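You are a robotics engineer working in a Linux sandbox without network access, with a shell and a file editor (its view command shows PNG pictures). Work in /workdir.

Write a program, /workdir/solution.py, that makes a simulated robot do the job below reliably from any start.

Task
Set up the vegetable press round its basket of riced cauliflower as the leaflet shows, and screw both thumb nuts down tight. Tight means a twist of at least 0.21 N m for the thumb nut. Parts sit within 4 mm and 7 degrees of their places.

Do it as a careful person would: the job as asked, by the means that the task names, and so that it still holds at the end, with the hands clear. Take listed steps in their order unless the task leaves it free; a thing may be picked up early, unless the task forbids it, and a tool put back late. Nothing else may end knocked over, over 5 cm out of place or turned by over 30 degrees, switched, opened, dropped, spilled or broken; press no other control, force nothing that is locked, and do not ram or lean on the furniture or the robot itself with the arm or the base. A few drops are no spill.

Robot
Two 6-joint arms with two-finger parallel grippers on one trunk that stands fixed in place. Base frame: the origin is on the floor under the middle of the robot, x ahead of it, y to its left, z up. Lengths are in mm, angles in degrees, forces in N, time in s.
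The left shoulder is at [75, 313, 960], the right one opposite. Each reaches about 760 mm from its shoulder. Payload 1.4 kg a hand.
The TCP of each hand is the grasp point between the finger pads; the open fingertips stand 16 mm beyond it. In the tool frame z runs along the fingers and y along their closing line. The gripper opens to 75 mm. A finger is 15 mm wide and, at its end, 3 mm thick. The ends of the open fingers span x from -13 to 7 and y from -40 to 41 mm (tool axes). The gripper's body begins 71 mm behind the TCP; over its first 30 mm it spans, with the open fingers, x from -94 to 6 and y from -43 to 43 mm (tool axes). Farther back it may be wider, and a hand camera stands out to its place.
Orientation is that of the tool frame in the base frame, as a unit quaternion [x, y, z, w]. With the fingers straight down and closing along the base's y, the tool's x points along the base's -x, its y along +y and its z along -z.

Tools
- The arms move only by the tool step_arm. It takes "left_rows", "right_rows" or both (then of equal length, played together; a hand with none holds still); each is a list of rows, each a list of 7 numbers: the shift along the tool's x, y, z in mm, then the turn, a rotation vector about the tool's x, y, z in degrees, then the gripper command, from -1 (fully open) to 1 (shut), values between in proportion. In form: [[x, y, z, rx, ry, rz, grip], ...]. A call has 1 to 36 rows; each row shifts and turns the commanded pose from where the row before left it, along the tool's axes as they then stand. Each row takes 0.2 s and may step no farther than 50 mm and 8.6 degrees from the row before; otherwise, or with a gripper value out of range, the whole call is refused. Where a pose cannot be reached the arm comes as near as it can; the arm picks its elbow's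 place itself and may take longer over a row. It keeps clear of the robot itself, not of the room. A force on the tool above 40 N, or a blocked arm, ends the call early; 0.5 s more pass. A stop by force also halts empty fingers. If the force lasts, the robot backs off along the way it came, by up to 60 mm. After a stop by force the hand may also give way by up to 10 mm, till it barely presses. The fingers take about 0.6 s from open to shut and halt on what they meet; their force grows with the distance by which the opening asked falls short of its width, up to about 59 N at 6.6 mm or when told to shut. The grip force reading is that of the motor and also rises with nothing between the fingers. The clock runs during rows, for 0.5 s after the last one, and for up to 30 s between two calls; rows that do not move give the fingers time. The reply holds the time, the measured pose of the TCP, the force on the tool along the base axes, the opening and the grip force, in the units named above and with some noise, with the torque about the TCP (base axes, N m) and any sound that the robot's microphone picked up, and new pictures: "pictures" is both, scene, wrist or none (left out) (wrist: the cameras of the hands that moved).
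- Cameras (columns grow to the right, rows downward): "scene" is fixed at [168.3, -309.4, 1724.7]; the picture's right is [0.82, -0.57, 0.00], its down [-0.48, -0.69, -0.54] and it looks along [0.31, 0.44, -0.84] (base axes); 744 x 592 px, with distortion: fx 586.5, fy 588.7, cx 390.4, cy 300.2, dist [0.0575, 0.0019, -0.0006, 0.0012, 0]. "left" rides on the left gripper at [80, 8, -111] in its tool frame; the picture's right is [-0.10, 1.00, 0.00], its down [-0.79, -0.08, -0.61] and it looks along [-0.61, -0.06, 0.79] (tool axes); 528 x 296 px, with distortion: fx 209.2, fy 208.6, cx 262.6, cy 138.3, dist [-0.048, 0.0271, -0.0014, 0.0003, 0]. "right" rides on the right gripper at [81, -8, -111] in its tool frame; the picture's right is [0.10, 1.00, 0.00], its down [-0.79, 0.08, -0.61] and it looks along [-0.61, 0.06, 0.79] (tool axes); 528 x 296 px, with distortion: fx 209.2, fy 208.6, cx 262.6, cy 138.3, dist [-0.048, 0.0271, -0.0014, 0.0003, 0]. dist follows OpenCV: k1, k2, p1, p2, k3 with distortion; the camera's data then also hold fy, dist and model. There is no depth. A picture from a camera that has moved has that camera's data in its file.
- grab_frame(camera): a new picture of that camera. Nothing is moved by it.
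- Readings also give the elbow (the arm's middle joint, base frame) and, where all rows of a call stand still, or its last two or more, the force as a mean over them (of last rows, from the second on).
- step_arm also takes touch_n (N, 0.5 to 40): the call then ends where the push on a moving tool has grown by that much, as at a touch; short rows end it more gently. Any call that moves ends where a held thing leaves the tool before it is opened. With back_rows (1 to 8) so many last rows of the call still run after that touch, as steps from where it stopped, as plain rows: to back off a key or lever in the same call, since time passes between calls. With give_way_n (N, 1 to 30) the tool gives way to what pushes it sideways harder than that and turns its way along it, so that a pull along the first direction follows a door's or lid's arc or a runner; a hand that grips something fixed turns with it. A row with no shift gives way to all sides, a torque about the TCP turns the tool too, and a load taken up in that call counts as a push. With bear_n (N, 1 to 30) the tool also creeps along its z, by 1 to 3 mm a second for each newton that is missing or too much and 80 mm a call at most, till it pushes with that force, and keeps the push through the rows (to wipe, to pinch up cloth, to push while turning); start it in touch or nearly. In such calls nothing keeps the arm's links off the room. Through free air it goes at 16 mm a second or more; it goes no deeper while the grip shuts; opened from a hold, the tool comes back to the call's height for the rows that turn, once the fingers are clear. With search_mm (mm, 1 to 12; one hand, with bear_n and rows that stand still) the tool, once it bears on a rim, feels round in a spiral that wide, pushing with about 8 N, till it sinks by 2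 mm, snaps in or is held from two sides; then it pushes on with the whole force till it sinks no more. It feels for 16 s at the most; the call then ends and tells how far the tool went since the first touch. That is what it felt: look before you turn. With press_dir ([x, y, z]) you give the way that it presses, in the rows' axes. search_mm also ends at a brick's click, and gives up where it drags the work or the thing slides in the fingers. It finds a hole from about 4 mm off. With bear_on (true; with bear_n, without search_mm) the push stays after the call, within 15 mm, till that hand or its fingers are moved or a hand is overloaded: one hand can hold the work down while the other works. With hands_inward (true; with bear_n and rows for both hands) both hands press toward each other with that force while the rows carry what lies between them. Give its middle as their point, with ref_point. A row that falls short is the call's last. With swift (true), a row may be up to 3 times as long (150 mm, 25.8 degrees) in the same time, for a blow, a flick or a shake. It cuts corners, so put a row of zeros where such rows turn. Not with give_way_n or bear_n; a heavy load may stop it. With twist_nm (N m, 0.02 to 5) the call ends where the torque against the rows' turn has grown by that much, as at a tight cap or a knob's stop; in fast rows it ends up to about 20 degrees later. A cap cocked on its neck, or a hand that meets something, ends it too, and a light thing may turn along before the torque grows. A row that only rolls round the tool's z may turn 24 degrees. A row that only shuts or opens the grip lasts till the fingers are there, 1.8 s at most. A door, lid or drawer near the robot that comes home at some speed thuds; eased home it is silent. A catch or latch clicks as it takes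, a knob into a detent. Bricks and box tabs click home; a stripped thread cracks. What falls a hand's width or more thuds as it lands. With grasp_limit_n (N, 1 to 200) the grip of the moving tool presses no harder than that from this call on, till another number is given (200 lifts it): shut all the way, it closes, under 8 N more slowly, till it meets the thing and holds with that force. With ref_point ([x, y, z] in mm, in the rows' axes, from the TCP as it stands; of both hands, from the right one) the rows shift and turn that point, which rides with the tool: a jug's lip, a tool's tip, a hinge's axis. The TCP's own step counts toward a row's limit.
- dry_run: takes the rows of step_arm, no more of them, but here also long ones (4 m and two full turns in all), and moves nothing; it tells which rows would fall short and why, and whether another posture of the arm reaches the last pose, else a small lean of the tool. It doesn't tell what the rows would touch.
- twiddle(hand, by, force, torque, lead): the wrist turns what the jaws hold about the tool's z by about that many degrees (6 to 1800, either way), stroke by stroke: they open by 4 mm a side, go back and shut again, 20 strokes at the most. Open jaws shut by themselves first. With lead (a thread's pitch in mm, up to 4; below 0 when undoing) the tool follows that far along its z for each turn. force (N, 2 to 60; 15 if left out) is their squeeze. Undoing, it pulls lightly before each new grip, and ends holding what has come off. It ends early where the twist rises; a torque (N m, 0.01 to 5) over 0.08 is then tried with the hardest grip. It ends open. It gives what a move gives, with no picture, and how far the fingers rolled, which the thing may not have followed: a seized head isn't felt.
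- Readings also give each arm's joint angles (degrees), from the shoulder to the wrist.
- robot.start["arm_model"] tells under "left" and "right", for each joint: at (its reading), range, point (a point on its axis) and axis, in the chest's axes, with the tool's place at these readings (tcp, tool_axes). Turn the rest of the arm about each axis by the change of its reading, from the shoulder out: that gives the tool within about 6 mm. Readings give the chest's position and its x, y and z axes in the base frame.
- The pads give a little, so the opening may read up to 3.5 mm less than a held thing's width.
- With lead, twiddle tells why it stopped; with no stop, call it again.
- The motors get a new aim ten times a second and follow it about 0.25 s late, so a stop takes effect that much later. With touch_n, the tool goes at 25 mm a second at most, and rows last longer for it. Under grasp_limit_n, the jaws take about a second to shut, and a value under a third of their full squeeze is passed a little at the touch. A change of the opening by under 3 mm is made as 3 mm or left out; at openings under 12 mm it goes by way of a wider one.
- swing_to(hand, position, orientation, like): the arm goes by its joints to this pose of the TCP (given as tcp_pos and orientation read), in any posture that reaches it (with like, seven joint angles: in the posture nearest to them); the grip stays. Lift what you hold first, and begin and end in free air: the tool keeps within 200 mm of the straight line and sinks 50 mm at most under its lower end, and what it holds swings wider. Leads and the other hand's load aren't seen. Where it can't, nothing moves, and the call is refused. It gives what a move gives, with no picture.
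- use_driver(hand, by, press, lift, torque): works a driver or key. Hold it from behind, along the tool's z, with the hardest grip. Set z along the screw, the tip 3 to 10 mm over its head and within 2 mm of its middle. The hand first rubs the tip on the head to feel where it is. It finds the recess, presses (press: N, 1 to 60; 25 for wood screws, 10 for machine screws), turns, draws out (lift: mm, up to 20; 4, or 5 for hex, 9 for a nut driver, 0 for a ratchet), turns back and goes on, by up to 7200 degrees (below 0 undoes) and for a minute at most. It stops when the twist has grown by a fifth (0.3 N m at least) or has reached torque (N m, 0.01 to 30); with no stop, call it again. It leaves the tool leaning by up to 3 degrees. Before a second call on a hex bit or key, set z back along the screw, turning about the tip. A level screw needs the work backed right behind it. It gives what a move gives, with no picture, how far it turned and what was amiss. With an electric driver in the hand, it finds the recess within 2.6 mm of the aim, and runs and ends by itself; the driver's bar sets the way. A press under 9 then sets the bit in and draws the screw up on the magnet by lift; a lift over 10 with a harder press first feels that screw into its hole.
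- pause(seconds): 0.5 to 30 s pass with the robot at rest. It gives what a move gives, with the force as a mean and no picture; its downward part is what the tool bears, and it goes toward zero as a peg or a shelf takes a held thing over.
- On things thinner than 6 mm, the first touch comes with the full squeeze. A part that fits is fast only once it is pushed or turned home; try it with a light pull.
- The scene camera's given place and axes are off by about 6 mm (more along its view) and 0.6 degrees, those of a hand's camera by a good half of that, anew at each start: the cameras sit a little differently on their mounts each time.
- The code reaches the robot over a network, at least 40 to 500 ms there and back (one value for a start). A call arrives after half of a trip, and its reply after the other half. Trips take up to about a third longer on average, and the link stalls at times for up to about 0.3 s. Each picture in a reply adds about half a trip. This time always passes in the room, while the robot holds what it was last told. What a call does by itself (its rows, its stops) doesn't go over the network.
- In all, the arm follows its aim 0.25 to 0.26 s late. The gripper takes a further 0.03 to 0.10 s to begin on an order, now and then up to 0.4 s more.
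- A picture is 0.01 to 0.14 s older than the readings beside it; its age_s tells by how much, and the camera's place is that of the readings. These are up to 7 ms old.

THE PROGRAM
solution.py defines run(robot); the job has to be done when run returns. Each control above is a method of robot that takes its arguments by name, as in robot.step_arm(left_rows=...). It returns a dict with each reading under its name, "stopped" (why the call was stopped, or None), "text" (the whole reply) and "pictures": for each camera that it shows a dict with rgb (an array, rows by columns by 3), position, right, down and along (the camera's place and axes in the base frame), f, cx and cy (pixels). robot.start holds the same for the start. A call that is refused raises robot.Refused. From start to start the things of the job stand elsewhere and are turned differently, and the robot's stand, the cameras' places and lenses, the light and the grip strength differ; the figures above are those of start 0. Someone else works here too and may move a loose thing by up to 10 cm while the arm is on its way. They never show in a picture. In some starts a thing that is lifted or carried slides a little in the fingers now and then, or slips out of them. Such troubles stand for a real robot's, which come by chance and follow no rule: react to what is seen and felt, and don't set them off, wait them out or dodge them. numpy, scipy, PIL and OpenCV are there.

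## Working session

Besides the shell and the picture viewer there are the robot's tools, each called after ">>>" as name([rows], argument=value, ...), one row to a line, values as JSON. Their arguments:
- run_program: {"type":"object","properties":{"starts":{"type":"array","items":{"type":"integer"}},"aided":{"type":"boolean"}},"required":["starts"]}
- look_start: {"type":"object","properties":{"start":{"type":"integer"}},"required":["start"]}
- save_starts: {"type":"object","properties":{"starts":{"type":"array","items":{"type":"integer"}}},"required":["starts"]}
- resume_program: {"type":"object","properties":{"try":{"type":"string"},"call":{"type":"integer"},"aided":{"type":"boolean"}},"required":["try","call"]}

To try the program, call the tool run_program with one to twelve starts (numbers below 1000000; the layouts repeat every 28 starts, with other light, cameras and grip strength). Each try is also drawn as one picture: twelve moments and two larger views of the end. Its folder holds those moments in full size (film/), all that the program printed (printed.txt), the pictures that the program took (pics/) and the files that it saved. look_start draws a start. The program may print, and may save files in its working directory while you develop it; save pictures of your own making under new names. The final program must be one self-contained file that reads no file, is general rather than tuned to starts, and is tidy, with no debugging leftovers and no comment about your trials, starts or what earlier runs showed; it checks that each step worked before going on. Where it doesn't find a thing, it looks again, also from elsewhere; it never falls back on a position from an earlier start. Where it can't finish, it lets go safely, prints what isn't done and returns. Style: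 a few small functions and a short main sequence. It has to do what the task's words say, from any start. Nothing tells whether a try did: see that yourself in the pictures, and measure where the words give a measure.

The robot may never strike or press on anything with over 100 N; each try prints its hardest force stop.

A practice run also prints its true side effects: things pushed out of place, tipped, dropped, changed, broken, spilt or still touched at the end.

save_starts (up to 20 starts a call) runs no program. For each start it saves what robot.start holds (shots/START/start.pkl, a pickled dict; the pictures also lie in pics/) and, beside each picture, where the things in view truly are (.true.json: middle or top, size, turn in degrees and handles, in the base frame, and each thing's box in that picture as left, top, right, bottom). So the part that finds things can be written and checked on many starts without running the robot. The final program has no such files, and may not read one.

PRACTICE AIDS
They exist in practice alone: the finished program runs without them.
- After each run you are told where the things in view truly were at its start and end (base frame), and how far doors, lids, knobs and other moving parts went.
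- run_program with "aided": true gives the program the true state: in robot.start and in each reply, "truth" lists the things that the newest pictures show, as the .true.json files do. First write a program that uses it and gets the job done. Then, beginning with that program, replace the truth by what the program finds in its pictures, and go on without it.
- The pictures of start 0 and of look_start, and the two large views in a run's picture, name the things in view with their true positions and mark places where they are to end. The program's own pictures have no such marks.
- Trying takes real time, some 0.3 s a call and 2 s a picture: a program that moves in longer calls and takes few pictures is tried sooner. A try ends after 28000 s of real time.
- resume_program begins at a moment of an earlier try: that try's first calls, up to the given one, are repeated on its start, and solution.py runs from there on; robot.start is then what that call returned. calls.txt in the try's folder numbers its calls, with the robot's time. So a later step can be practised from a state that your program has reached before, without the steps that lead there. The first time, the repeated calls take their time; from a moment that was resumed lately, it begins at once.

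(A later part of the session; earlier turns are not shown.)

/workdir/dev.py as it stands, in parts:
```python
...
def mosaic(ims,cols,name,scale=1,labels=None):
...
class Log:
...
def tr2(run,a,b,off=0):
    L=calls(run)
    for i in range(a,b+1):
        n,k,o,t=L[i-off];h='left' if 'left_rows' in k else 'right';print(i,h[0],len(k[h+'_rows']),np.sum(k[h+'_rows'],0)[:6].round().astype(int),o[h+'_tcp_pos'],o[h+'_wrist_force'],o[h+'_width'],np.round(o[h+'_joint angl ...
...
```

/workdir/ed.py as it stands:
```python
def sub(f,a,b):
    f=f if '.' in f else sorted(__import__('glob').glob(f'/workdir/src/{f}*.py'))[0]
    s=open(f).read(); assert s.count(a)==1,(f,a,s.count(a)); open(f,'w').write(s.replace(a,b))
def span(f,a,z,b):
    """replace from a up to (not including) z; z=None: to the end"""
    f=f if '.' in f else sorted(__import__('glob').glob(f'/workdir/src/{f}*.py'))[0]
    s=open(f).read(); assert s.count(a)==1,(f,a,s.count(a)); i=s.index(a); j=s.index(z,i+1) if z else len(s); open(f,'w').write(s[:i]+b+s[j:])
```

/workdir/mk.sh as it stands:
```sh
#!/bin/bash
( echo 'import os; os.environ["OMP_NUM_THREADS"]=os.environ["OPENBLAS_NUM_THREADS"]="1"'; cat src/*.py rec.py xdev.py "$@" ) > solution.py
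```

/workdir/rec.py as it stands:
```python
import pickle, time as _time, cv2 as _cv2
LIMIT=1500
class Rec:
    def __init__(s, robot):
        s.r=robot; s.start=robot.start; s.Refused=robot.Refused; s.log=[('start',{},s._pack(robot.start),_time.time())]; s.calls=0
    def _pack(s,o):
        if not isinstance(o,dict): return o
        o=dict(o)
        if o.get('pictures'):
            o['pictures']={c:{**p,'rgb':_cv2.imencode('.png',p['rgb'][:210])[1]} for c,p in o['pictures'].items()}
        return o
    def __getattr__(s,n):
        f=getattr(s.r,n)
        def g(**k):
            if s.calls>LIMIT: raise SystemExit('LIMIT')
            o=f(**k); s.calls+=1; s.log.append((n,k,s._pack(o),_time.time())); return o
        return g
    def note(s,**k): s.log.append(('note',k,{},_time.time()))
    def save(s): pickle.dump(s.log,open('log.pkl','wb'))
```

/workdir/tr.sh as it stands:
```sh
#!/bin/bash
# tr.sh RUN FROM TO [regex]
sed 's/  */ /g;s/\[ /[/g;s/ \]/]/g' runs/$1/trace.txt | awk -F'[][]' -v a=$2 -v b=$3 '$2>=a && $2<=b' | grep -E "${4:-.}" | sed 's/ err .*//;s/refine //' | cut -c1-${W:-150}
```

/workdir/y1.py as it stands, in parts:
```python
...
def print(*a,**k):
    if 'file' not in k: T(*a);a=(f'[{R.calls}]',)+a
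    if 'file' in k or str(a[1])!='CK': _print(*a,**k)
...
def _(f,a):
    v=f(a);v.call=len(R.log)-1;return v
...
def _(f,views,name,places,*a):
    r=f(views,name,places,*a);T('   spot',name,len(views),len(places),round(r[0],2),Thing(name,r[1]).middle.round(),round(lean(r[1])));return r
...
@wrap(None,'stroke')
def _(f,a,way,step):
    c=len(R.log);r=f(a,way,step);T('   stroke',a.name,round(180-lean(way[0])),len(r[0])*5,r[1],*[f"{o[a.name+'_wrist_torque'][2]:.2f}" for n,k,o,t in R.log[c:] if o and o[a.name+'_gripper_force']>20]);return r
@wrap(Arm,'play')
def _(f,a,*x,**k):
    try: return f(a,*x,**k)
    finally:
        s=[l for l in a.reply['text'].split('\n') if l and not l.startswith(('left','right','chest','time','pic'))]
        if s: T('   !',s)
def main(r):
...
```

>>> run_program(starts=[5,7,16,18])

```text
start 5: the program crashed; ended at 1196 s after 783 calls; force stops 0; side effects: none; picture: runs/030_start5/film.png
truly, at the start (base frame, mm): press base middle [362.0, -34.0, 857.0], turned -94.0 degrees; drip pan middle [447.0, 318.0, 760.0], turned -92.0 degrees; drain grid middle [251.0, 399.0, 760.0], turned -36.0 degrees; press basket middle [577.0, -295.0, 777.0], turned 143.0 degrees; press plate middle [274.0, -315.0, 765.0], turned -92.0 degrees; pusher block middle [416.0, 188.0, 778.0], turned -26.0 degrees; cross bar middle [294.0, -445.0, 757.0], turned 9.0 degrees; spring middle [478.0, 208.0, 766.0], turned 79.0 degrees; spring collar middle [432.0, 120.0, 749.0], turned 68.0 degrees; spring middle [428.0, -233.0, 766.0], turned 44.0 degrees; spring collar middle [277.0, -199.0, 752.0], turned 122.0 degrees; thumb nut middle [330.0, 168.0, 758.0], turned -92.0 degrees; thumb nut middle [213.0, -158.0, 756.0], turned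 -176.0 degrees; parts board middle [364.0, 267.0, 751.0], turned -92.0 degrees; parts board middle [339.0, -323.0, 751.0], turned -92.0 degrees; press leaflet middle [644.0, 305.0, 873.0], turned -93.0 degrees
truly, at the end (base frame, mm): press base middle [362.0, -34.0, 857.0], turned -94.0 degrees; drip pan middle [362.0, -33.0, 782.0], turned -158.0 degrees; drain grid middle [362.0, -33.0, 786.0], turned -85.0 degrees; press basket middle [362.0, -33.0, 817.0], turned 172.0 degrees; press plate middle [361.0, -33.0, 847.0], turned -7.0 degrees; pusher block middle [362.0, -34.0, 870.0], turned 47.0 degrees; cross bar middle [362.0, -33.0, 909.0], turned 86.0 degrees; spring middle [369.0, 62.0, 936.0], turned 100.0 degrees; spring collar middle [356.0, -128.0, 958.0], turned 126.0 degrees; spring middle [356.0, -128.0, 936.0], turned 22.0 degrees; spring collar middle [368.0, 61.0, 958.0], turned 74.0 degrees; thumb nut middle [356.0, -129.0, 980.0], turned -55.0 degrees; thumb nut middle [368.0, 61.0, 980.0], turned -45.0 degrees; parts board middle [339.0, -323.0, 751.0], turned -93.0 degrees; parts board middle [364.0, 267.0, 751.0], turned -92.0 degrees; press leaflet middle [644.0, 305.0, 873.0], turned -93.0 degrees
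Traceback (most recent call last):
  File "solution.py", line 1445, in run
    try: main(r)
         ~~~~^^^
  File "solution.py", line 1529, in main
    else: tighten_nuts(b)
          ~~~~~~~~~~~~^^^
  File "solution.py", line 1400, in tighten_nuts
    persist(bench, step, nut, place, 4)
    ~~~~~~~^^^^^^^^^^^^^^^^^^^^^^^^^^^^
  File "solution.py", line 1305, in persist
    if step(bench, part, target):
       ~~~~^^^^^^^^^^^^^^^^^^^^^
  File "solution.py", line 1376, in run_down
    screw(bench, nut, (nut.pose - place)[2, 3] - 2, gently=False)
    ~~~~~^^^^^^^^^^^^^^^^^^^^^^^^^^^^^^^^^^^^^^^^^^^^^^^^^^^^^^^^
  File "solution.py", line 1367, in screw
    passed, tight = stroke(arm, way[:poses_left], 1 if gently else len(way[1:poses_left]), twists)
                    ~~~~~~^^^^^^^^^^^^^^^^^^^^^^^^^^^^^^^^^^^^^^^^^^^^^^^^^^^^^^^^^^^^^^^^^^^^^^^^
  File "solution.py", line 1491, in <lambda>
    h=lambda *a,**k:g(f,*a,**k)
                    ~^^^^^^^^^^
TypeError: _() takes 4 positional arguments but 5 were given

start 7: the program crashed; ended at 1605 s after 924 calls; force stops 0; side effects: none; picture: runs/030_start7/film.png
truly, at the start (base frame, mm): press base middle [404.0, 186.0, 857.0], turned 28.0 degrees; drip pan middle [431.0, 552.0, 760.0], turned -84.0 degrees; drain grid middle [230.0, 567.0, 760.0], turned -50.0 degrees; press basket middle [613.0, -77.0, 782.0], turned -77.0 degrees; press plate middle [363.0, -96.0, 765.0], turned -86.0 degrees; pusher block middle [281.0, 405.0, 778.0], turned -158.0 degrees; cross bar middle [391.0, -251.0, 755.0], turned 31.0 degrees; spring middle [536.0, 427.0, 758.0], turned 64.0 degrees; spring collar middle [202.0, 371.0, 749.0], turned 92.0 degrees; spring middle [531.0, -142.0, 766.0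], turned -65.0 degrees; spring collar middle [438.0, 17.0, 752.0], turned -44.0 degrees; thumb nut middle [393.0, 330.0, 756.0], turned 0.0 degrees; thumb nut middle [310.0, -8.0, 758.0], turned -139.0 degrees; parts board middle [357.0, 489.0, 751.0], turned -84.0 degrees; parts board middle [428.0, -96.0, 751.0], turned -86.0 degrees; press leaflet middle [662.0, 520.0, 873.0], turned -84.0 degrees
truly, at the end (base frame, mm): press base middle [404.0, 186.0, 857.0], turned 28.0 degrees; drip pan middle [403.0, 185.0, 782.0], turned -41.0 degrees; drain grid middle [403.0, 185.0, 786.0], turned -140.0 degrees; press basket middle [403.0, 185.0, 817.0], turned -21.0 degrees; press plate middle [404.0, 185.0, 847.0], turned -88.0 degrees; pusher block middle [405.0, 185.0, 870.0], turned -162.0 degrees; cross bar middle [403.0, 186.0, 909.0], turned 28.0 degrees; spring middle [488.0, 230.0, 936.0], turned 33.0 degrees; spring collar middle [512.0, 170.0, 781.0], turned -81.0 degrees; spring middle [320.0, 142.0, 936.0], turned -59.0 degrees; spring collar middle [321.0, 142.0, 958.0], turned -76.0 degrees; thumb nut middle [393.0, 330.0, 756.0], turned 0.0 degrees; thumb nut middle [310.0, -8.0, 758.0], turned -139.0 degrees; press leaflet middle [663.0, 520.0, 873.0], turned -84.0 degrees; parts board middle [357.0, 489.0, 751.0], turned -84.0 degrees; parts board middle [428.0, -96.0, 751.0], turned -86.0 degrees
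[394] Trying again: the spring is no longer where it was.
[601] Trying again: the fingers have not got hold of the collar.
[624] Trying again: the fingers have not got hold of the collar.
[642] Trying again: the fingers have not got hold of the collar.
[658] Trying again: the fingers have not got hold of the collar.
[688] Trying again: the fingers have not got hold of the collar.
[705] Trying again: the fingers have not got hold of the collar.
[733] Trying again: the collar is no longer where it was.
[759] Trying again: the fingers have not got hold of the collar.
[772] Trying again: the fingers have not got hold of the collar.
[891] Trying again: the fingers have not got hold of the collar.
[924] Trying again: the fingers have not got hold of the collar.
[924] Not done: the collar does not get into its place.
Traceback (most recent call last):
  File "solution.py", line 1445, in run
    try: main(r)
         ~~~~^^^
  File "solution.py", line 1532, in main
    withdraw(b)
    ^^^^^^^^
NameError: name 'withdraw' is not defined

start 16: the program crashed; ended at 1040 s after 682 calls; force stops 0; side effects: none; picture: runs/030_start16/film.png
truly, at the start (base frame, mm): press base middle [467.0, -149.0, 857.0], turned 152.0 degrees; drip pan middle [730.0, 68.0, 760.0], turned -128.0 degrees; drain grid middle [601.0, 170.0, 760.0], turned -128.0 degrees; press basket middle [344.0, -484.0, 785.0], turned 176.0 degrees; press plate middle [221.0, -346.0, 765.0], turned -128.0 degrees; pusher block middle [471.0, 109.0, 778.0], turned 16.0 degrees; cross bar middle [179.0, -536.0, 753.0], turned 133.0 degrees; spring middle [656.0, -50.0, 766.0], turned -44.0 degrees; spring collar middle [612.0, -67.0, 752.0], turned 143.0 degrees; spring middle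 [444.0, -324.0, 758.0], turned -101.0 degrees; spring collar middle [320.0, -303.0, 752.0], turned 67.0 degrees; thumb nut middle [560.0, 2.0, 758.0], turned -35.0 degrees; thumb nut middle [264.0, -221.0, 758.0], turned -111.0 degrees; parts board middle [269.0, -390.0, 751.0], turned -128.0 degrees
truly, at the end (base frame, mm): press base middle [467.0, -149.0, 857.0], turned 152.0 degrees; drip pan middle [466.0, -148.0, 782.0], turned 152.0 degrees; drain grid middle [465.0, -149.0, 786.0], turned -146.0 degrees; press basket middle [464.0, -150.0, 817.0], turned 148.0 degrees; press plate middle [465.0, -150.0, 847.0], turned -165.0 degrees; pusher block middle [466.0, -150.0, 870.0], turned 31.0 degrees; cross bar middle [467.0, -149.0, 909.0], turned 152.0 degrees; spring middle [551.0, -194.0, 936.0], turned -35.0 degrees; spring collar middle [551.0, -194.0, 958.0], turned 26.0 degrees; spring middle [383.0, -105.0, 936.0], turned -113.0 degrees; spring collar middle [383.0, -105.0, 958.0], turned 16.0 degrees; thumb nut middle [383.0, -104.0, 980.0], turned -44.0 degrees; thumb nut middle [551.0, -194.0, 980.0], turned 161.0 degrees; parts board middle [269.0, -390.0, 751.0], turned -128.0 degrees; parts board middle [634.0, 74.0, 751.0], turned -128.0 degrees
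[312] Trying again: neither hand can take the cross bar to its place.
[316] Trying again: neither hand can take the cross bar to its place.
Traceback (most recent call last):
  File "solution.py", line 1445, in run
    try: main(r)
         ~~~~^^^
  File "solution.py", line 1529, in main
    else: tighten_nuts(b)
          ~~~~~~~~~~~~^^^
  File "solution.py", line 1400, in tighten_nuts
    persist(bench, step, nut, place, 4)
    ~~~~~~~^^^^^^^^^^^^^^^^^^^^^^^^^^^^
  File "solution.py", line 1305, in persist
    if step(bench, part, target):
       ~~~~^^^^^^^^^^^^^^^^^^^^^
  File "solution.py", line 1376, in run_down
    screw(bench, nut, (nut.pose - place)[2, 3] - 2, gently=False)
    ~~~~~^^^^^^^^^^^^^^^^^^^^^^^^^^^^^^^^^^^^^^^^^^^^^^^^^^^^^^^^
  File "solution.py", line 1367, in screw
    passed, tight = stroke(arm, way[:poses_left], 1 if gently else len(way[1:poses_left]), twists)
                    ~~~~~~^^^^^^^^^^^^^^^^^^^^^^^^^^^^^^^^^^^^^^^^^^^^^^^^^^^^^^^^^^^^^^^^^^^^^^^^
  File "solution.py", line 1491, in <lambda>
    h=lambda *a,**k:g(f,*a,**k)
                    ~^^^^^^^^^^
TypeError: _() takes 4 positional arguments but 5 were given

start 18: the program crashed; ended at 1190 s after 730 calls; force stops 1, the hardest at 42 N; side effects: none; picture: runs/030_start18/film.png
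truly, at the start (base frame, mm): press base middle [457.0, 143.0, 857.0], turned -89.0 degrees; drip pan middle [508.0, 493.0, 760.0], turned -89.0 degrees; drain grid middle [323.0, 529.0, 760.0], turned 22.0 degrees; press basket middle [643.0, -66.0, 777.0], turned 39.0 degrees; press plate middle [370.0, -148.0, 765.0], turned -89.0 degrees; pusher block middle [325.0, 407.0, 778.0], turned 130.0 degrees; cross bar middle [596.0, -321.0, 749.0], turned 30.0 degrees; spring middle [561.0, 276.0, 748.0], turned -88.0 degrees; spring collar middle [489.0, 294.0, 749.0], turned 159.0 degrees; spring middle [565.0, -162.0, 766.0], turned -105.0 degrees; spring collar middle [459.0, -27.0, 752.0], turned 149.0 degrees; thumb nut middle [406.0, 282.0, 756.0], turned 1.0 degrees; thumb nut middle [409.0, -25.0, 758.0], turned -177.0 degrees; parts board middle [435.0, -153.0, 751.0], turned -89.0 degrees; parts board middle [429.0, 437.0, 751.0], turned -89.0 degrees
truly, at the end (base frame, mm): press base middle [457.0, 142.0, 857.0], turned -90.0 degrees; drip pan middle [457.0, 142.0, 782.0], turned -152.0 degrees; drain grid middle [458.0, 143.0, 786.0], turned -98.0 degrees; press basket middle [458.0, 143.0, 817.0], turned 61.0 degrees; press plate middle [457.0, 142.0, 847.0], turned -25.0 degrees; pusher block middle [458.0, 142.0, 870.0], turned -169.0 degrees; cross bar middle [456.0, 142.0, 909.0], turned -89.0 degrees; spring middle [457.0, 238.0, 936.0], turned -48.0 degrees; spring collar middle [456.0, 237.0, 958.0], turned -161.0 degrees; spring middle [457.0, 49.0, 936.0], turned -41.0 degrees; spring collar middle [458.0, 48.0, 958.0], turned 87.0 degrees; thumb nut middle [456.0, 237.0, 980.0], turned -7.0 degrees; thumb nut middle [458.0, 47.0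, 980.0], turned 167.0 degrees; parts board middle [434.0, -152.0, 751.0], turned -89.0 degrees
Traceback (most recent call last):
  File "solution.py", line 1445, in run
    try: main(r)
         ~~~~^^^
  File "solution.py", line 1529, in main
    else: tighten_nuts(b)
          ~~~~~~~~~~~~^^^
  File "solution.py", line 1400, in tighten_nuts
    persist(bench, step, nut, place, 4)
    ~~~~~~~^^^^^^^^^^^^^^^^^^^^^^^^^^^^
  File "solution.py", line 1305, in persist
    if step(bench, part, target):
       ~~~~^^^^^^^^^^^^^^^^^^^^^
  File "solution.py", line 1376, in run_down
    screw(bench, nut, (nut.pose - place)[2, 3] - 2, gently=False)
    ~~~~~^^^^^^^^^^^^^^^^^^^^^^^^^^^^^^^^^^^^^^^^^^^^^^^^^^^^^^^^
  File "solution.py", line 1367, in screw
    passed, tight = stroke(arm, way[:poses_left], 1 if gently else len(way[1:poses_left]), twists)
                    ~~~~~~^^^^^^^^^^^^^^^^^^^^^^^^^^^^^^^^^^^^^^^^^^^^^^^^^^^^^^^^^^^^^^^^^^^^^^^^
  File "solution.py", line 1491, in <lambda>
    h=lambda *a,**k:g(f,*a,**k)
                    ~^^^^^^^^^^
TypeError: _() takes 4 positional arguments but 5 were given
```

```bash
cd /workdir && python3 - <<'E'
from ed import *
sub('y1.py','def _(f,a,way,step):\n    c=len(R.log);r=f(a,way,step)','def _(f,a,way,*x):\n    c=len(R.log);r=f(a,way,*x)')
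sub('mk.sh','src/*.py rec.py','src/*.py main.txt rec.py')
E
./tr.sh 030_start7 370 924 | grep -v "lower" | cut -c1-130
```

```text
[386] sits_at 0.42 [0.44 0.35] d [1.2 -0.6 -4.6] [-1.6 1.7 0.] lean 2.3
[391] inspect 0.3 [0.27 0.31] d [0.5 1.3 -1.3] [-1. -0.5 0.] lean 0.1
[391] spot spring 2 2500 0.5 [535. -144. 766.] 2
[391] inspect 0.29 [0.25 0.3] d [0.5 -0.2 -2.] [-1.1 -0.6 0.] lean 1.1
[391] take spring right tilt 35 [535. -145. 764.] 1
[394] take 0.22 [0.26 0.27 0.1] d [-0.3 0.3 0.3] [-0.9 -0.1 -0.] lean 1.1
[394] Trying again: the spring is no longer where it was.
[399] inspect 0.33 [0.3 0.33] d [0. -1.8 -0.3] [-0.6 1.7 0.1] lean 1.1
[399] spot spring 2 2500 0.54 [535. -146. 766.] 2
[399] inspect 0.32 [0.3 0.32] d [-0.3 0.3 -2.] [0.7 1.9 0.] lean 0.6
[399] take spring right tilt 35 [534. -145. 764.] 1
[402] take 0.33 [0.31 0.33 0.27] d [0.3 -0.3 -0.5] [0.2 0.7 0.] lean 0.4
[407] width 17.0 [1.8 0. 0.]
[411] align 0.45 [0.44 0.39] d [0.3 0.7 3.4] [1.2 6.3 -0.] lean 6.3
[415] align 0.44 [0.45 0.36] d [-1.8 0.7 -0.5] [1.7 1.3 -0.] lean 2.0
[440] sits_at 0.46 [0.42 0.46] d [-0.2 0.8 -0.6] [0.9 0.1 0.] lean 1.0
[440] CK 440 spring
[440] == collar
[444] inspect 0.5 [0.44 0.5] d [2.8 0.9 1.] [0.1 -0.5 -0.1] lean 0.5
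[444] spot collar 2 2500 0.63 [445. 15. 753.] 1
[444] inspect 0.51 [0.45 0.51] d [0.7 -0.1 0.7] [0. 0.4 -0.] lean 1.1
[444] take collar left tilt 25 [445. 14. 753.] 1
[447] take 0.56 [0.49 0.41 0.64] d [-0.7 1.4 0.2] [0.7 0.6 -0.] lean 0.7
[459] width 21.3 [1. 0. -0.3]
[464] align 0.36 [0.24 0.38] d [0.6 0.5 -1.3] [-0.9 -0.4 -0.] lean 1.0
[467] align 0.31 [0.2 0.34] d [-0.8 -0.6 0.2] [-0.4 0.7 -0.] lean 0.7
[480] sits_at 0.39 [0.37 0.36] d [0.3 -0.1 0.2] [-0.5 -0.7 -0.] lean 0.8
[484] inspect 0.47 [0.52 0.36] d [0.5 -0.2 0.8] [-4.3 -0.7 0.] lean 25.5
[484] spot collar 2 2500 0.5 [209. 369. 749.] 20
[484] inspect 0.48 [0.53 0.37] d [-0.1 -0.5 0.7] [-0.7 0.8 -0.] lean 20.7
[484] take collar left tilt -50 [209. 368. 750.] 21
[487] take 0.46 [0.46 0.36 0.46] d [-0.2 0.7 0.3] [-0.9 0.8 0.] lean 21.9
[499] width 21.1 [-20.8 0. -20.4]
[503] align 0.22 [0.26 0.16] d [-2.6 2.9 -0.6] [0.7 2.3 -1.] lean 2.2
[506] align 0.28 [0.25 0.24] d [1.5 -2.1 -0.1] [-0.9 -0.2 0.] lean 2.1
[519] ! ['heard: thud']
[526] sits_at 0.12 [0.11 0.12] d [-0.8 2.6 -6.5] [-0.5 -0.6 -0.] lean 0.8
[530] sits_at 0.04 [-0.02 0.08] d [0.5 -3. -9.] [0.7 -0.1 0.] lean 0.7
[534] inspect 0.16 [0.13 0.18] d [-1.5 4.6 -3.3] [0.9 0.9 0.] lean 1.8
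[534] spot collar 2 2500 0.25 [463. 350. 751.] 49
[540] spot collar 3 13530 0.32 [519. 170. 782.] 60
[544] inspect 0.13 [0.1 0.15] d [-0.2 -1. -0.9] [-0.1 0.3 -0.] lean 60.6
[544] spot collar 2 2500 0.28 [559. 236. 751.] 44
[544] spot collar 3 13514 0.32 [576. 372. 750.] 39
[548] inspect 0.21 [0.3 0.1] d [4.8 1.6 -2.] [1. 4.6 0.] lean 44.0
[548] spot collar 2 2500 0.31 [587. 340. 751.] 55
[589] spot collar 20 13530 0.39 [546. 654. 750.] 40
[594] inspect 0.45 [0.44 0.39] d [-0.2 1.5 -2.5] [-1.6 1.9 -0.] lean 41.4
[594] spot collar 2 2500 0.39 [553. 560. 750.] 33
[594] inspect 0.42 [0.3 0.45] d [-0.5 1.4 0.3] [0.2 1.5 0.] lean 34.6
[594] take collar left tilt 65 [552. 561. 750.] 35
[597] take 0.47 [0.28 0.45 0.49] d [0.9 -0.3 -0.8] [1. -0.8 -0.] lean 33.9
[601] Trying again: the fingers have not got hold of the collar.
[608] inspect 0.21 [0.32 0.07] d [7. 2.1 5.6] [1.6 3.2 -0.] lean 37.3
[608] spot collar 2 2500 0.37 [562. 507. 750.] 37
[608] inspect 0.3 [0.39 0.14] d [-0.4 0.8 0.2] [1.4 0.1 -0.] lean 38.1
[612] inspect 0.42 [0.34 0.44] d [0.2 2.6 0.3] [4.2 2.2 -0.] lean 41.7
[612] spot collar 2 2500 0.4 [561. 509. 750.] 40
[612] inspect 0.39 [0.33 0.4] d [0.4 1.1 0.] [2. 0.5 -0.] lean 41.0
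[612] take collar left tilt 70 [562. 510. 750.] 41
[615] take 0.3 [0.36 0.21 0.25] d [-0.4 0.3 2.1] [2.1 0.4 -0.] lean 42.3
[624] Trying again: the fingers have not got hold of the collar.
[631] inspect 0.24 [0.35 0.09] d [0.9 2.7 -1.6] [1. -0.4 -0.] lean 42.3
[631] spot collar 2 2500 0.33 [562. 546. 752.] 61
[631] inspect 0.29 [0.14 0.42] d [-1. -0.5 2.3] [-0.8 1.5 0.] lean 61.9
[635] inspect 0.28 [0.1 0.43] d [-0.6 3.4 2.] [-0.7 7. 0.] lean 68.6
[635] spot collar 2 2500 0.34 [564. 487. 750.] 41
[635] inspect 0.29 [0.36 0.16] d [1.2 0.3 -0.2] [-0.6 1.5 -0.] lean 42.5
[635] take collar left tilt 75 [565. 487. 750.] 42
[638] take 0.27 [0.38 0.16 0.2] d [-0. 0.3 0.2] [-0.7 1.8 0.] lean 44.4
[642] Trying again: the fingers have not got hold of the collar.
[649] inspect 0.38 [0.2 0.51] d [-1.4 1.9 -0.1] [0.4 0.2 -0.] lean 44.3
[649] spot collar 2 2500 0.45 [559. 532. 750.] 38
[649] inspect 0.39 [0.41 0.32] d [-0.6 -1.3 1.1] [-1.8 1.5 -0.] lean 39.2
[649] take collar left tilt 70 [559. 530. 751.] 39
[652] take 0.28 [0.23 0.31 0.23] d [-1.1 -0.5 2.1] [-1.8 1.7 0.] lean 41.1
[658] Trying again: the fingers have not got hold of the collar.
[665] inspect 0.24 [0.36 0.09] d [2.3 -0.5 -3.] [-1.3 0.1 0.] lean 41.3
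[665] spot collar 2 2500 0.37 [560. 558. 752.] 59
[665] inspect 0.3 [0.15 0.42] d [-0.9 -0.3 1.9] [-1.4 1.2 -0.] lean 59.8
[669] inspect 0.36 [0.23 0.44] d [4.6 -0.1 3.] [-4.4 -12.7 -0.] lean 46.7
[669] spot collar 2 2500 0.46 [559. 529. 750.] 38
[669] inspect 0.4 [0.37 0.38] d [0.3 -0.8 0.9] [-0.5 2.9 -0.] lean 40.3
[669] take collar left tilt 70 [560. 528. 751.] 40
[672] take 0.36 [0.44 0.31 0.23] d [0.5 -0.6 -2.5] [-0.6 1.5 -0.] lean 41.4
[688] Trying again: the fingers have not got hold of the collar.
[695] inspect 0.53 [0.46 0.52] d [-0.6 1.7 3.9] [4.2 7.1 0.] lean 49.6
[695] spot collar 2 2500 0.43 [560. 528. 751.] 45
[695] inspect 0.51 [0.45 0.52] d [-0.3 0.1 0.8] [-0.9 3.3 -0.] lean 48.7
[695] take collar left tilt 80 [560. 528. 752.] 49
[698] take 0.4 [0.45 0.52 0.14] d [-0.4 0.1 0.8] [-0.5 1.2 -0.] lean 50.0
[705] Trying again: the fingers have not got hold of the collar.
[712] inspect 0.36 [0.3 0.36] d [0.3 2.3 4.3] [-0.5 5.6 0.] lean 55.6
[712] spot collar 2 2500 0.37 [564. 497. 750.] 40
[712] inspect 0.25 [0.24 0.22] d [0.9 0.3 0.3] [0.2 1.8 0.] lean 41.4
[716] inspect 0.14 [0.2 0.07] d [2.3 3.1 -0.8] [-0.7 2.4 0.] lean 43.9
[716] spot collar 2 2500 0.32 [574. 426. 751.] 57
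[716] inspect 0.18 [0.14 0.19] d [-1.7 -0.7 -1.6] [-0. 0.2 0.] lean 57.0
[720] inspect 0.15 [0.12 0.16] d [3.3 1.4 2.6] [1. 1.3 0.] lean 58.6
[720] spot collar 2 2500 0.31 [578. 357. 750.] 35
[726] spot collar 3 13530 0.41 [560. 524. 751.] 45
[730] inspect 0.29 [0.41 0.12] d [4.4 0.2 2.9] [2.3 -3.1 0.1] lean 42.4
[730] spot collar 2 2500 0.34 [563. 528. 751.] 55
[730] inspect 0.29 [0.21 0.35] d [-0.8 0.2 1.] [-0.2 1.2 -0.] lean 56.4
[730] take collar left tilt 85 [563. 528. 752.] 56
[733] take 0.24 [0.17 0.38 0.1] d [-0.2 -0.4 -0.6] [-0.3 1.2 0.] lean 57.5
[733] Trying again: the collar is no longer where it was.
[738] inspect 0.35 [0.16 0.49] d [-4.2 -0.9 4.] [-1.7 -2.4 -0.] lean 54.9
[738] spot collar 2 2500 0.34 [558. 559. 752.] 54
[738] inspect 0.28 [0.13 0.39] d [-1.1 -0.3 0.8] [-1.1 0.3 -0.] lean 54.4
[742] inspect 0.44 [0.43 0.4] d [-1.3 -2.3 -1.1] [-3.9 0.6 0.] lean 55.0
[742] spot collar 2 2500 0.43 [558. 564. 750.] 44
[742] inspect 0.39 [0.39 0.34] d [-0.2 -1.1 0.1] [-0.3 1.8 -0.] lean 45.5
[742] take collar left tilt 75 [558. 563. 750.] 45
[745] take 0.39 [0.46 0.41 0.2] d [-0.6 -1.3 0.6] [-0.5 2.4 0.] lean 47.5
[759] Trying again: the fingers have not got hold of the collar.
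[766] inspect 0.36 [0.46 0.2] d [4.9 2.1 5.9] [-1.7 -2.8 0.] lean 44.3
[766] spot collar 2 2500 0.41 [560. 505. 751.] 52
[766] inspect 0.3 [0.26 0.29] d [-0. 0.4 0.] [0. 0.2 -0.] lean 51.7
[766] take collar left tilt 80 [560. 505. 751.] 52
[769] take 0.21 [0.16 0.26 0.16] d [-0.5 -0.2 1.5] [-0. 0.7 -0.] lean 52.2
[772] Trying again: the fingers have not got hold of the collar.
[779] inspect 0.32 [0.14 0.46] d [0.2 0.8 5.6] [0.6 3.5 -0.] lean 55.3
[779] spot collar 2 2500 0.32 [563. 517. 752.] 56
[785] spot collar 3 13530 0.4 [548. 642. 751.] 44
[789] inspect 0.24 [0.08 0.34] d [10. 0.3 1.3] [-0.1 -1.2 0.] lean 42.5
[789] spot collar 2 2500 0.4 [553. 574. 750.] 34
[789] inspect 0.4 [0. 0.4] d [0.3 0.4 0.1] [0.4 0.8 0.] lean 34.3
[793] inspect 0.28 [0.22 0.31] d [2.9 -2.7 -0.4] [0.9 2.1 0.] lean 36.3
[793] spot collar 2 2500 0.39 [560. 495. 750.] 32
[793] inspect 0.39 [0.44 0.15] d [-0.3 -0.4 1.] [-0.2 2.5 -0.] lean 34.6
[797] inspect 0.26 [0.4 0.09] d [3.5 0.7 0.3] [-0.4 7.9 -0.] lean 42.4
[797] spot collar 2 2500 0.32 [563. 520. 752.] 74
[797] inspect 0.23 [0.1 0.33] d [-0.3 0.1 1.1] [-0.1 0.6 0.] lean 74.6
[797] spot collar 3 13471 0.36 [556. 569. 751.] 44
[801] inspect 0.37 [0.18 0.51] d [-2.3 -1.3 3.9] [3.5 7.5 0.] lean 52.1
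[801] spot collar 2 2500 0.38 [559. 542. 751.] 53
[801] inspect 0.28 [0.17 0.35] d [-0.3 -1.1 0.7] [-1.2 0.1 -0.] lean 52.8
[805] inspect 0.33 [0.16 0.46] d [-0.4 3.7 2.8] [-6. 3.9 -0.] lean 57.6
[805] spot collar 2 2500 0.4 [564. 471. 750.] 38
[805] inspect 0.35 [0.44 0.1] d [0.3 0.6 -0.7] [0.3 0.2 -0.] lean 38.6
[809] inspect 0.2 [0.31 0.06] d [5.5 -1.4 -3.] [-0.2 1.2 0.] lean 39.7
[809] spot collar 2 2500 0.31 [563. 524. 751.] 70
[850] spot collar 20 13530 0.36 [554. 590. 751.] 53
[855] inspect 0.27 [0.17 0.33] d [8.1 -1.2 2.] [-3.3 -2.4 0.] lean 49.6
[855] spot collar 2 2500 0.38 [557. 553. 750.] 42
[855] inspect 0.31 [0.13 0.45] d [0.5 -0.2 -0.4] [0.7 0.3 0.] lean 42.4
[859] inspect 0.29 [0.45 0.09] d [0.6 -1.3 1.] [1.5 0.9 -0.] lean 43.9
[859] spot collar 2 2500 0.36 [563. 497. 750.] 39
[859] inspect 0.28 [0.41 0.11] d [0.3 0.6 0.4] [-0.2 2.1 -0.] lean 41.4
[863] inspect 0.28 [0.42 0.12] d [3.4 -3.2 3.5] [0.9 -1.7 -0.] lean 39.5
[863] spot collar 2 2500 0.36 [560. 556. 751.] 52
[863] inspect 0.28 [0.18 0.35] d [-0.8 0. 1.2] [-0.2 1. -0.] lean 53.3
[863] spot collar 20 13470 0.35 [559. 551. 751.] 53
[867] inspect 0.27 [0.15 0.36] d [0.9 6.4 3.1] [-6.5 5.7 0.] lean 60.8
[867] spot collar 2 2500 0.42 [563. 485. 750.] 38
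[867] inspect 0.36 [0.45 0.1] d [-0.4 0.1 0.5] [1.1 0.7 -0.] lean 39.0
[871] inspect 0.21 [0.21 0.19] d [2.4 2.3 0.7] [2.3 1.6 -0.] lean 40.9
[871] spot collar 2 2500 0.39 [563. 521. 751.] 51
[871] inspect 0.34 [0.17 0.47] d [-1.5 1.4 1.9] [-1. 1.3 -0.] lean 52.5
[875] inspect 0.18 [0.17 0.17] d [5.3 3. -1.7] [-0. 1.1 -0.] lean 53.5
[875] spot collar 2 2500 0.32 [565. 542. 752.] 65
[875] inspect 0.24 [0.13 0.34] d [-0.3 -1.1 -0.2] [-0.7 0.5 0.] lean 65.0
[875] spot collar 20 13425 0.37 [562. 525. 751.] 52
[879] inspect 0.22 [0.02 0.41] d [2.7 -0.2 -3.1] [-5.1 0.3 -0.] lean 55.2
[879] spot collar 2 2500 0.33 [562. 507. 750.] 37
[879] inspect 0.26 [0.35 0.14] d [-0.5 0.2 0.3] [0.7 1.8 0.] lean 38.6
[883] inspect 0.4 [0.3 0.44] d [1. 2.8 0.3] [2.5 8.6 0.] lean 47.3
[883] spot collar 2 2500 0.42 [558. 563. 751.] 47
[883] inspect 0.4 [0.32 0.42] d [-0. -0.8 -0.8] [-1.2 1.8 0.] lean 48.7
[883] take collar left tilt 80 [558. 562. 750.] 49
[886] take 0.37 [0.4 0.47 0.16] d [0.9 -1.3 -0.7] [-1.2 2.2 0.] lean 50.6
[891] Trying again: the fingers have not got hold of the collar.
[898] inspect 0.24 [0.16 0.3] d [0.7 1.2 2.8] [0.3 5.3 -0.] lean 55.8
[898] spot collar 2 2500 0.31 [563. 494. 750.] 38
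[904] spot collar 3 13530 0.37 [546. 673. 751.] 40
[908] inspect 0.52 [0.49 0.48] d [-0.7 0.3 -0.5] [-4.1 3.3 0.] lean 44.1
[908] spot collar 2 2500 0.44 [543. 690. 751.] 43
[908] inspect 0.48 [0.47 0.42] d [-0.1 -1.2 -0.8] [-1.2 1.9 0.] lean 44.9
[908] take collar left tilt 85 [544. 689. 750.] 45
[911] take 0.41 [0.54 0.45 0.14] d [-0.1 -0.3 -0.2] [-0.7 1.7 0.] lean 46.6
[924] Trying again: the fingers have not got hold of the collar.
[924] Not done: the collar does not get into its place.
```

```bash
cd /workdir && grep -n '!' runs/030_start*/trace.txt | cut -c1-260
```

```text
runs/030_start18/trace.txt:185:[663]    ! ['stops so far: 1, the hardest at 42 N', 'stopped in row 1 (left hand): the force on the tool passed its limit at 42 N (the readings are from after the stop); the commanded pose is now the measured one']
runs/030_start18/trace.txt:186:[664]    ! ['stops so far: 1, the hardest at 42 N']
runs/030_start18/trace.txt:188:[665]    ! ['stops so far: 1, the hardest at 42 N']
runs/030_start18/trace.txt:189:[666]    ! ['stops so far: 1, the hardest at 42 N']
runs/030_start18/trace.txt:190:[667]    ! ['stops so far: 1, the hardest at 42 N']
runs/030_start18/trace.txt:191:[668]    ! ['stops so far: 1, the hardest at 42 N']
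runs/030_start18/trace.txt:192:[669]    ! ['stops so far: 1, the hardest at 42 N']
runs/030_start18/trace.txt:193:[670]    ! ['stops so far: 1, the hardest at 42 N']
runs/030_start18/trace.txt:194:[671]    ! ['stops so far: 1, the hardest at 42 N']
runs/030_start18/trace.txt:195:[672]    ! ['stops so far: 1, the hardest at 42 N']
runs/030_start18/trace.txt:196:[673]    ! ['stops so far: 1, the hardest at 42 N']
runs/030_start18/trace.txt:197:[674]    ! ['stops so far: 1, the hardest at 42 N']
runs/030_start18/trace.txt:199:[675]    ! ['stops so far: 1, the hardest at 42 N']
runs/030_start18/trace.txt:200:[676]    ! ['stops so far: 1, the hardest at 42 N']
runs/030_start18/trace.txt:201:[677]    ! ['stops so far: 1, the hardest at 42 N']
runs/030_start18/trace.txt:202:[678]    ! ['stops so far: 1, the hardest at 42 N']
runs/030_start18/trace.txt:203:[679]    ! ['stops so far: 1, the hardest at 42 N']
runs/030_start18/trace.txt:204:[680]    ! ['stops so far: 1, the hardest at 42 N']
runs/030_start18/trace.txt:205:[681]    ! ['stops so far: 1, the hardest at 42 N']
runs/030_start18/trace.txt:210:[682]    ! ['stops so far: 1, the hardest at 42 N']
runs/030_start18/trace.txt:211:[683]    ! ['stops so far: 1, the hardest at 42 N']
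runs/030_start18/trace.txt:212:[684]    ! ['stops so far: 1, the hardest at 42 N']
runs/030_start18/trace.txt:214:[685]    ! ['stops so far: 1, the hardest at 42 N']
runs/030_start18/trace.txt:215:[686]    ! ['stops so far: 1, the hardest at 42 N']
runs/030_start18/trace.txt:216:[687]    ! ['stops so far: 1, the hardest at 42 N']
runs/030_start18/trace.txt:217:[688]    ! ['stops so far: 1, the hardest at 42 N']
runs/030_start18/trace.txt:218:[689]    ! ['stops so far: 1, the hardest at 42 N']
runs/030_start18/trace.txt:219:[690]    ! ['stops so far: 1, the hardest at 42 N']
runs/030_start18/trace.txt:220:[691]    ! ['stops so far: 1, the hardest at 42 N']
runs/030_start18/trace.txt:221:[692]    ! ['stops so far: 1, the hardest at 42 N']
runs/030_start18/trace.txt:222:[693]    ! ['stops so far: 1, the hardest at 42 N']
runs/030_start18/trace.txt:223:[694]    ! ['stops so far: 1, the hardest at 42 N']
runs/030_start18/trace.txt:224:[695]    ! ['stops so far: 1, the hardest at 42 N']
runs/030_start18/trace.txt:225:[696]    ! ['stops so far: 1, the hardest at 42 N']
runs/030_start18/trace.txt:227:[697]    ! ['stops so far: 1, the hardest at 42 N']
runs/030_start18/trace.txt:228:[698]    ! ['stops so far: 1, the hardest at 42 N']
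runs/030_start18/trace.txt:229:[699]    ! ['stops so far: 1, the hardest at 42 N']
runs/030_start18/trace.txt:230:[700]    ! ['stops so far: 1, the hardest at 42 N']
runs/030_start18/trace.txt:231:[701]    ! ['stops so far: 1, the hardest at 42 N']
runs/030_start18/trace.txt:233:[702]    ! ['stops so far: 1, the hardest at 42 N']
runs/030_start18/trace.txt:234:[703]    ! ['stops so far: 1, the hardest at 42 N']
runs/030_start18/trace.txt:235:[704]    ! ['stops so far: 1, the hardest at 42 N']
runs/030_start18/trace.txt:236:[705]    ! ['stops so far: 1, the hardest at 42 N']
runs/030_start18/trace.txt:238:[706]    ! ['stops so far: 1, the hardest at 42 N']
runs/030_start18/trace.txt:239:[707]    ! ['stops so far: 1, the hardest at 42 N']
runs/030_start18/trace.txt:240:[708]    ! ['stops so far: 1, the hardest at 42 N']
runs/030_start18/trace.txt:242:[709]    ! ['stops so far: 1, the hardest at 42 N']
runs/030_start18/trace.txt:243:[710]    ! ['stops so far: 1, the hardest at 42 N']
runs/030_start18/trace.txt:244:[711]    ! ['stops so far: 1, the hardest at 42 N']
runs/030_start18/trace.txt:245:[712]    ! ['stops so far: 1, the hardest at 42 N']
runs/030_start18/trace.txt:246:[713]    ! ['stops so far: 1, the hardest at 42 N']
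runs/030_start18/trace.txt:247:[714]    ! ['stops so far: 1, the hardest at 42 N']
runs/030_start18/trace.txt:248:[715]    ! ['stops so far: 1, the hardest at 42 N']
runs/030_start18/trace.txt:249:[716]    ! ['stops so far: 1, the hardest at 42 N']
runs/030_start18/trace.txt:250:[717]    ! ['stops so far: 1, the hardest at 42 N']
runs/030_start18/trace.txt:251:[718]    ! ['stops so far: 1, the hardest at 42 N']
runs/030_start18/trace.txt:252:[719]    ! ['stops so far: 1, the hardest at 42 N']
runs/030_start18/trace.txt:253:[720]    ! ['stops so far: 1, the hardest at 42 N']
runs/030_start18/trace.txt:256:[721]    ! ['stops so far: 1, the hardest at 42 N']
runs/030_start18/trace.txt:257:[722]    ! ['stops so far: 1, the hardest at 42 N']
runs/030_start18/trace.txt:258:[723]    ! ['stops so far: 1, the hardest at 42 N']
runs/030_start18/trace.txt:259:[724]    ! ['stops so far: 1, the hardest at 42 N']
runs/030_start18/trace.txt:260:[725]    ! ['stops so far: 1, the hardest at 42 N']
runs/030_start18/trace.txt:261:[726]    ! ['stops so far: 1, the hardest at 42 N']
runs/030_start18/trace.txt:262:[727]    ! ['stops so far: 1, the hardest at 42 N']
runs/030_start18/trace.txt:265:[728]    ! ['stops so far: 1, the hardest at 42 N']
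runs/030_start18/trace.txt:266:[729]    ! ['stops so far: 1, the hardest at 42 N']
runs/030_start18/trace.txt:267:[730]    ! ['stops so far: 1, the hardest at 42 N']
runs/030_start5/trace.txt:178:[708]    ! ['heard: thud']
runs/030_start7/trace.txt:155:[519]    ! ['heard: thud']
```

```bash
cd /workdir && sed -i "s/'chest','time','pic')/'chest','time','pic','stops so')/" y1.py && python3 - <<'E'
from dev import *
tr2('030_start7',486,501)
print();tr2('030_start18',655,666)
print();tr2('030_start5',702,711)
E
./tr.sh 030_start18 640 690 | grep -v '!'; ./tr.sh 030_start5 680 740
```

```text
486 l 5 [-23 -60  45  -8  24 -25] [219.5, 370.5, 795.7] [-1.9, -0.4, 0.2] 34.6 [-16  38   0 117  58  96 -10] 
487 l 1 [0 0 0 0 0 0] [219.5, 370.5, 795.7] [-1.5, -0.6, 0.0] 34.6 [-16  38   0 117  58  96 -10] 
488 l 1 [-4  1  6 -1 -3  1] [218.2, 369.9, 787.5] [1.3, 0.5, -1.1] 34.6 [-16  38   0 119  55  96 -10] 
489 l 6 [ 2  0 26  0  1  0] [210.8, 369.5, 772.7] [2.8, 0.6, 4.3] 34.6 [-16  39   0 122  51  96 -10] 
490 l 1 [ 2 -1  5  1  0 -1] [210.4, 369.3, 772.6] [5.3, -1.2, 11.1] 34.6 [-16  39   0 122  50  96 -10] 
491 l 1 [2 1 5 0 0 0] [207.9, 369.1, 772.8] [7.3, -1.3, 12.4] 34.6 [-16  39   0 122  50  96 -10] 
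492 l 1 [-1  0  4  1  0  0] [207.9, 369.2, 772.6] [7.3, -2.2, 14.2] 34.3 [-16  39   0 122  50  96 -10] 
493 l 1 [ 0  2  4 -1  0  0] [208.1, 369.7, 772.4] [9.4, -2.4, 15.7] 34.3 [-16  39   0 122  50  96 -10] 
494 l 1 [ 0 -1  4  0  0  0] [208.1, 369.6, 772.2] [10.5, -2.6, 19.5] 34.3 [-16  39   0 122  50  96 -10] 
495 l 1 [ 0 -1  3  0  0  0] [208.3, 369.5, 772.0] [12.5, -2.6, 23.5] 34.3 [-16  39   0 122  50  96 -10] 
496 l 1 [0 1 3 0 0 0] [208.2, 369.8, 771.9] [13.1, -3.7, 26.1] 34.3 [-16  39   0 122  50  96 -10] 
497 l 1 [ 0 -2  3  1  0  0] [208.3, 369.0, 771.6] [14.3, -1.7, 28.0] 34.3 [-16  39   0 122  50  96 -10] 
498 l 1 [0 0 0 0 0 0] [178.4, 368.0, 765.4] [1.1, -1.0, 14.6] 21.1 [-17  43   0 125  50  98 -10] 
499 l 5 [ 17   0 -30   0  -1   0] [187.3, 367.1, 772.9] [0.5, -0.4, -0.9] 21.1 [-17  38   0 126  49  96 -11] 
500 l 18 [ 106 -296 -178   66   14  -79] [497.3, 210.7, 1001.8] [-2.8, -0.4, -1.1] 21.1 [ -8  27   0  87  58  42 104] 
501 l 1 [0 0 0 0 0 0] [497.4, 210.8, 1001.6] [-2.3, -0.4, -1.2] 21.1 [ -8  27   0  87  58  42 104] 

655 l 1 [-2  0  4  0  0  0] [402.5, 285.4, 773.4] [-7.5, 2.4, 11.8] 43.9 [  0  18   0 147 -14  70 -90] 
656 l 1 [-2 -5  3  0 -1  0] [402.5, 285.1, 772.9] [-8.9, 4.0, 16.6] 43.8 [  0  19   0 147 -14  70 -90] 
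657 l 1 [-2  0  2  0  0  0] [402.4, 285.0, 772.5] [-10.5, 5.2, 20.9] 43.9 [  0  19   0 147 -14  70 -90] 
658 l 1 [-2  5  2 -1  0  1] [402.5, 284.9, 772.4] [-13.1, 5.5, 24.1] 43.8 [  0  19   0 147 -14  70 -90] 
659 l 1 [-2  0  2  0  0  0] [402.5, 284.5, 772.3] [-12.8, 8.1, 24.1] 43.9 [  0  19   0 147 -14  71 -90] 
660 l 1 [-1  1  2  0  0  0] [402.6, 284.5, 772.0] [-14.3, 7.3, 28.2] 43.9 [  0  19   0 147 -14  71 -90] 
661 l 1 [-2 -1  1  0  0  0] [402.5, 284.4, 772.2] [-15.7, 7.3, 28.6] 43.9 [  0  19   0 147 -14  71 -90] 
662 l 1 [-1  1  2  0  0  0] [402.6, 284.2, 772.1] [-15.6, 9.3, 29.6] 43.9 [  0  19   0 147 -14  71 -90] 
663 l 1 [0 0 0 0 0 0] [397.0, 286.1, 771.1] [-0.7, 1.2, 1.3] 32.4 [  0  18   0 147 -12  71 -90] stopped in row 1 (left hand): the force on the tool passed i
664 l 4 [-10  20 -28  -1   0   0] [398.7, 286.5, 798.7] [1.0, -0.4, -1.7] 32.2 [  0  12   0 145  -4  71 -90] 
665 l 31 [ 179  142  -14  -76   68 -191] [366.4, 469.6, 801.2] [2.3, 1.4, -0.9] 32.2 [-24  37   0  97  59 113 105] 
666 l 1 [10 -3 26  0  0  0] [369.8, 472.2, 787.1] [0.4, 0.2, 0.6] 32.2 [-25  38   0  99  55 113 105] 

702 l 4 [ 5 -3 -2  1  0 -1] [371.0, 58.5, 997.8] [-0.9, 1.6, 13.3] 30.2 [ 37  -3   0 111  27  86  -3] 
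703 l 3 [16  2  7  0  4  0] [370.5, 58.6, 995.5] [-2.1, 0.4, 16.4] 30.2 [ 37  -2   0 111  28  86  -3] 
704 l 1 [-22  -1  -9   0  -5   0] [371.5, 57.5, 998.1] [-2.0, 0.8, 12.4] 30.2 [ 37  -2   0 111  28  86  -3] 
705 l 2 [-1  4  7  0  1  0] [373.0, 58.1, 997.8] [-4.3, 1.8, 14.4] 30.2 [ 36  -2   0 110  28  86  -3] 
706 l 2 [20  0  5  0  4 -1] [372.4, 58.2, 993.2] [-2.8, 0.9, 17.2] 30.2 [ 36  -1   0 110  29  86  -3] 
707 l 1 [-18   0  -6   0  -4   0] [373.5, 57.4, 998.0] [-1.2, 0.7, 13.4] 30.2 [ 36  -2   0 110  28  86  -3] 
708 l 1 [0 0 0 0 0 0] [345.9, 82.6, 939.6] [0.7, -0.4, -0.5] 44.2 [ 36   3   0 113  34  87  -3] 
709 l 5 [ 53   4 -15   0  11  -1] [304.4, 123.9, 920.6] [-0.3, 0.6, -1.2] 44.2 [ 35   2   0 115  46  88  -4] 
710 l 11 [-65 -12 -84   2   8 -60] [351.9, 106.1, 1023.9] [-2.0, 1.5, -2.3] 44.2 [25 14  0 79 76 82 45] 
711 l 1 [0 0 0 0 0 0] [351.9, 106.2, 1024.0] [-1.9, 0.1, -0.4] 75.0 [25 14  0 79 76 82 45] 
[644] sits_at 0.48 [0.35 0.58] d [-0. -0.5 -1.6] [-0.7 -2.5 -0.] lean 2.6
[648] inspect 0.39 [0.38 0.37] d [0.3 0.6 -1.] [-1.8 -3.9 0.] lean 85.9
[648] spot thumb nut 2 2500 0.54 [399. 283. 756.] 94
[648] inspect 0.36 [0.29 0.39] d [0.2 -0.4 1.] [0.1 0.1 0.] lean 94.0
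[648] take thumb nut left tilt 115 [399. 283. 757.] 94
[651] take 0.37 [0.27 0.38 0.37] d [0.4 1.2 0.1] [-0.2 0.4 0.] lean 94.4
[664] width 32.2 [-1.6 0. 3.3]
[674] lower put_down 8.8 left 0.2 3 calls [0.2 0.1 0.2] [367.1 456. 763.4]
[681] inspect 0.43 [0.33 0.52] d [-0.6 4.7 -0.7] [1.5 -3.2 -0.1] lean 87.1
[681] spot thumb nut 2 2500 0.6 [361. 470. 763.] 91
[681] inspect 0.42 [0.31 0.51] d [-0.2 -0.7 -0.4] [-0.1 -1.4 0.] lean 89.4
[681] take thumb nut left tilt 60 [360. 469. 763.] 89
[684] take 0.39 [0.25 0.49 0.39] d [-0.9 0.3 0.1] [-1.2 -0.9 0.] lean 88.6
[691] lower feel_in 8.6 left 8.6 3 calls [0.9 -0.1 8.6] [364.3 61. 978.1]
[704] lower feel_in 8.7 left 0.5 4 calls [5.5 -1.8 1.8] [373.7 57.1 971.4]
[707] lower set_in 1.8 left -1.7 3 calls [1.7 -0.5 1.7] [375.3 56.5 971.4]
[708] ! ['heard: thud']
[714] sits_at 0.12 [0.08 0.14] d [0.4 3.1 -15.4] [-0.1 -0.9 -0.] lean 0.9
[718] sits_at 0.12 [0.09 0.13] d [-2.8 -2.2 -8.] [0.4 -0.2 0.] lean 0.5
[722] inspect 0.05 [0.08 0.01] d [2.5 1.1 -8.] [-0.4 -1.5 -0.] lean 1.7
[722] spot thumb nut 2 2500 0.1 [375. 19. 787.] 102
[728] spot thumb nut 3 12777 0.51 [477. -7. 753.] 52
[733] inspect 0.18 [0.19 0.15] d [2.7 -1.7 -4.9] [0.9 -1.3 0.] lean 50.0
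[733] spot thumb nut 2 2500 0.78 [482. -4. 750.] 0
[733] inspect 0.48 [0.42 0.49] d [0.2 -0.5 -1.1] [0.1 0.8 -0.] lean 0.8
[733] take thumb nut left tilt 35 [482. -4. 749.] 1
[737] take 0.43 [0.41 0.35 0.45] d [-0.7 -0.4 1.8] [1.6 -0.5 0.] lean 1.7
```

```bash
cd /workdir && python3 - <<'E'
from dev import *
g=Log('030_start7');C=[i for i,x in enumerate(g.L) if x[0]!='note'];P={p['i']:p for p in g.P}
ims=[];labs=[]
for c in list(range(500,549))+[592,594]:
    if C[c] in P: ims.append(P[C[c]]['rgb']);labs.append(c)
mosaic(ims,3,'a',1,labs)
E
```

```text
(no output)
```

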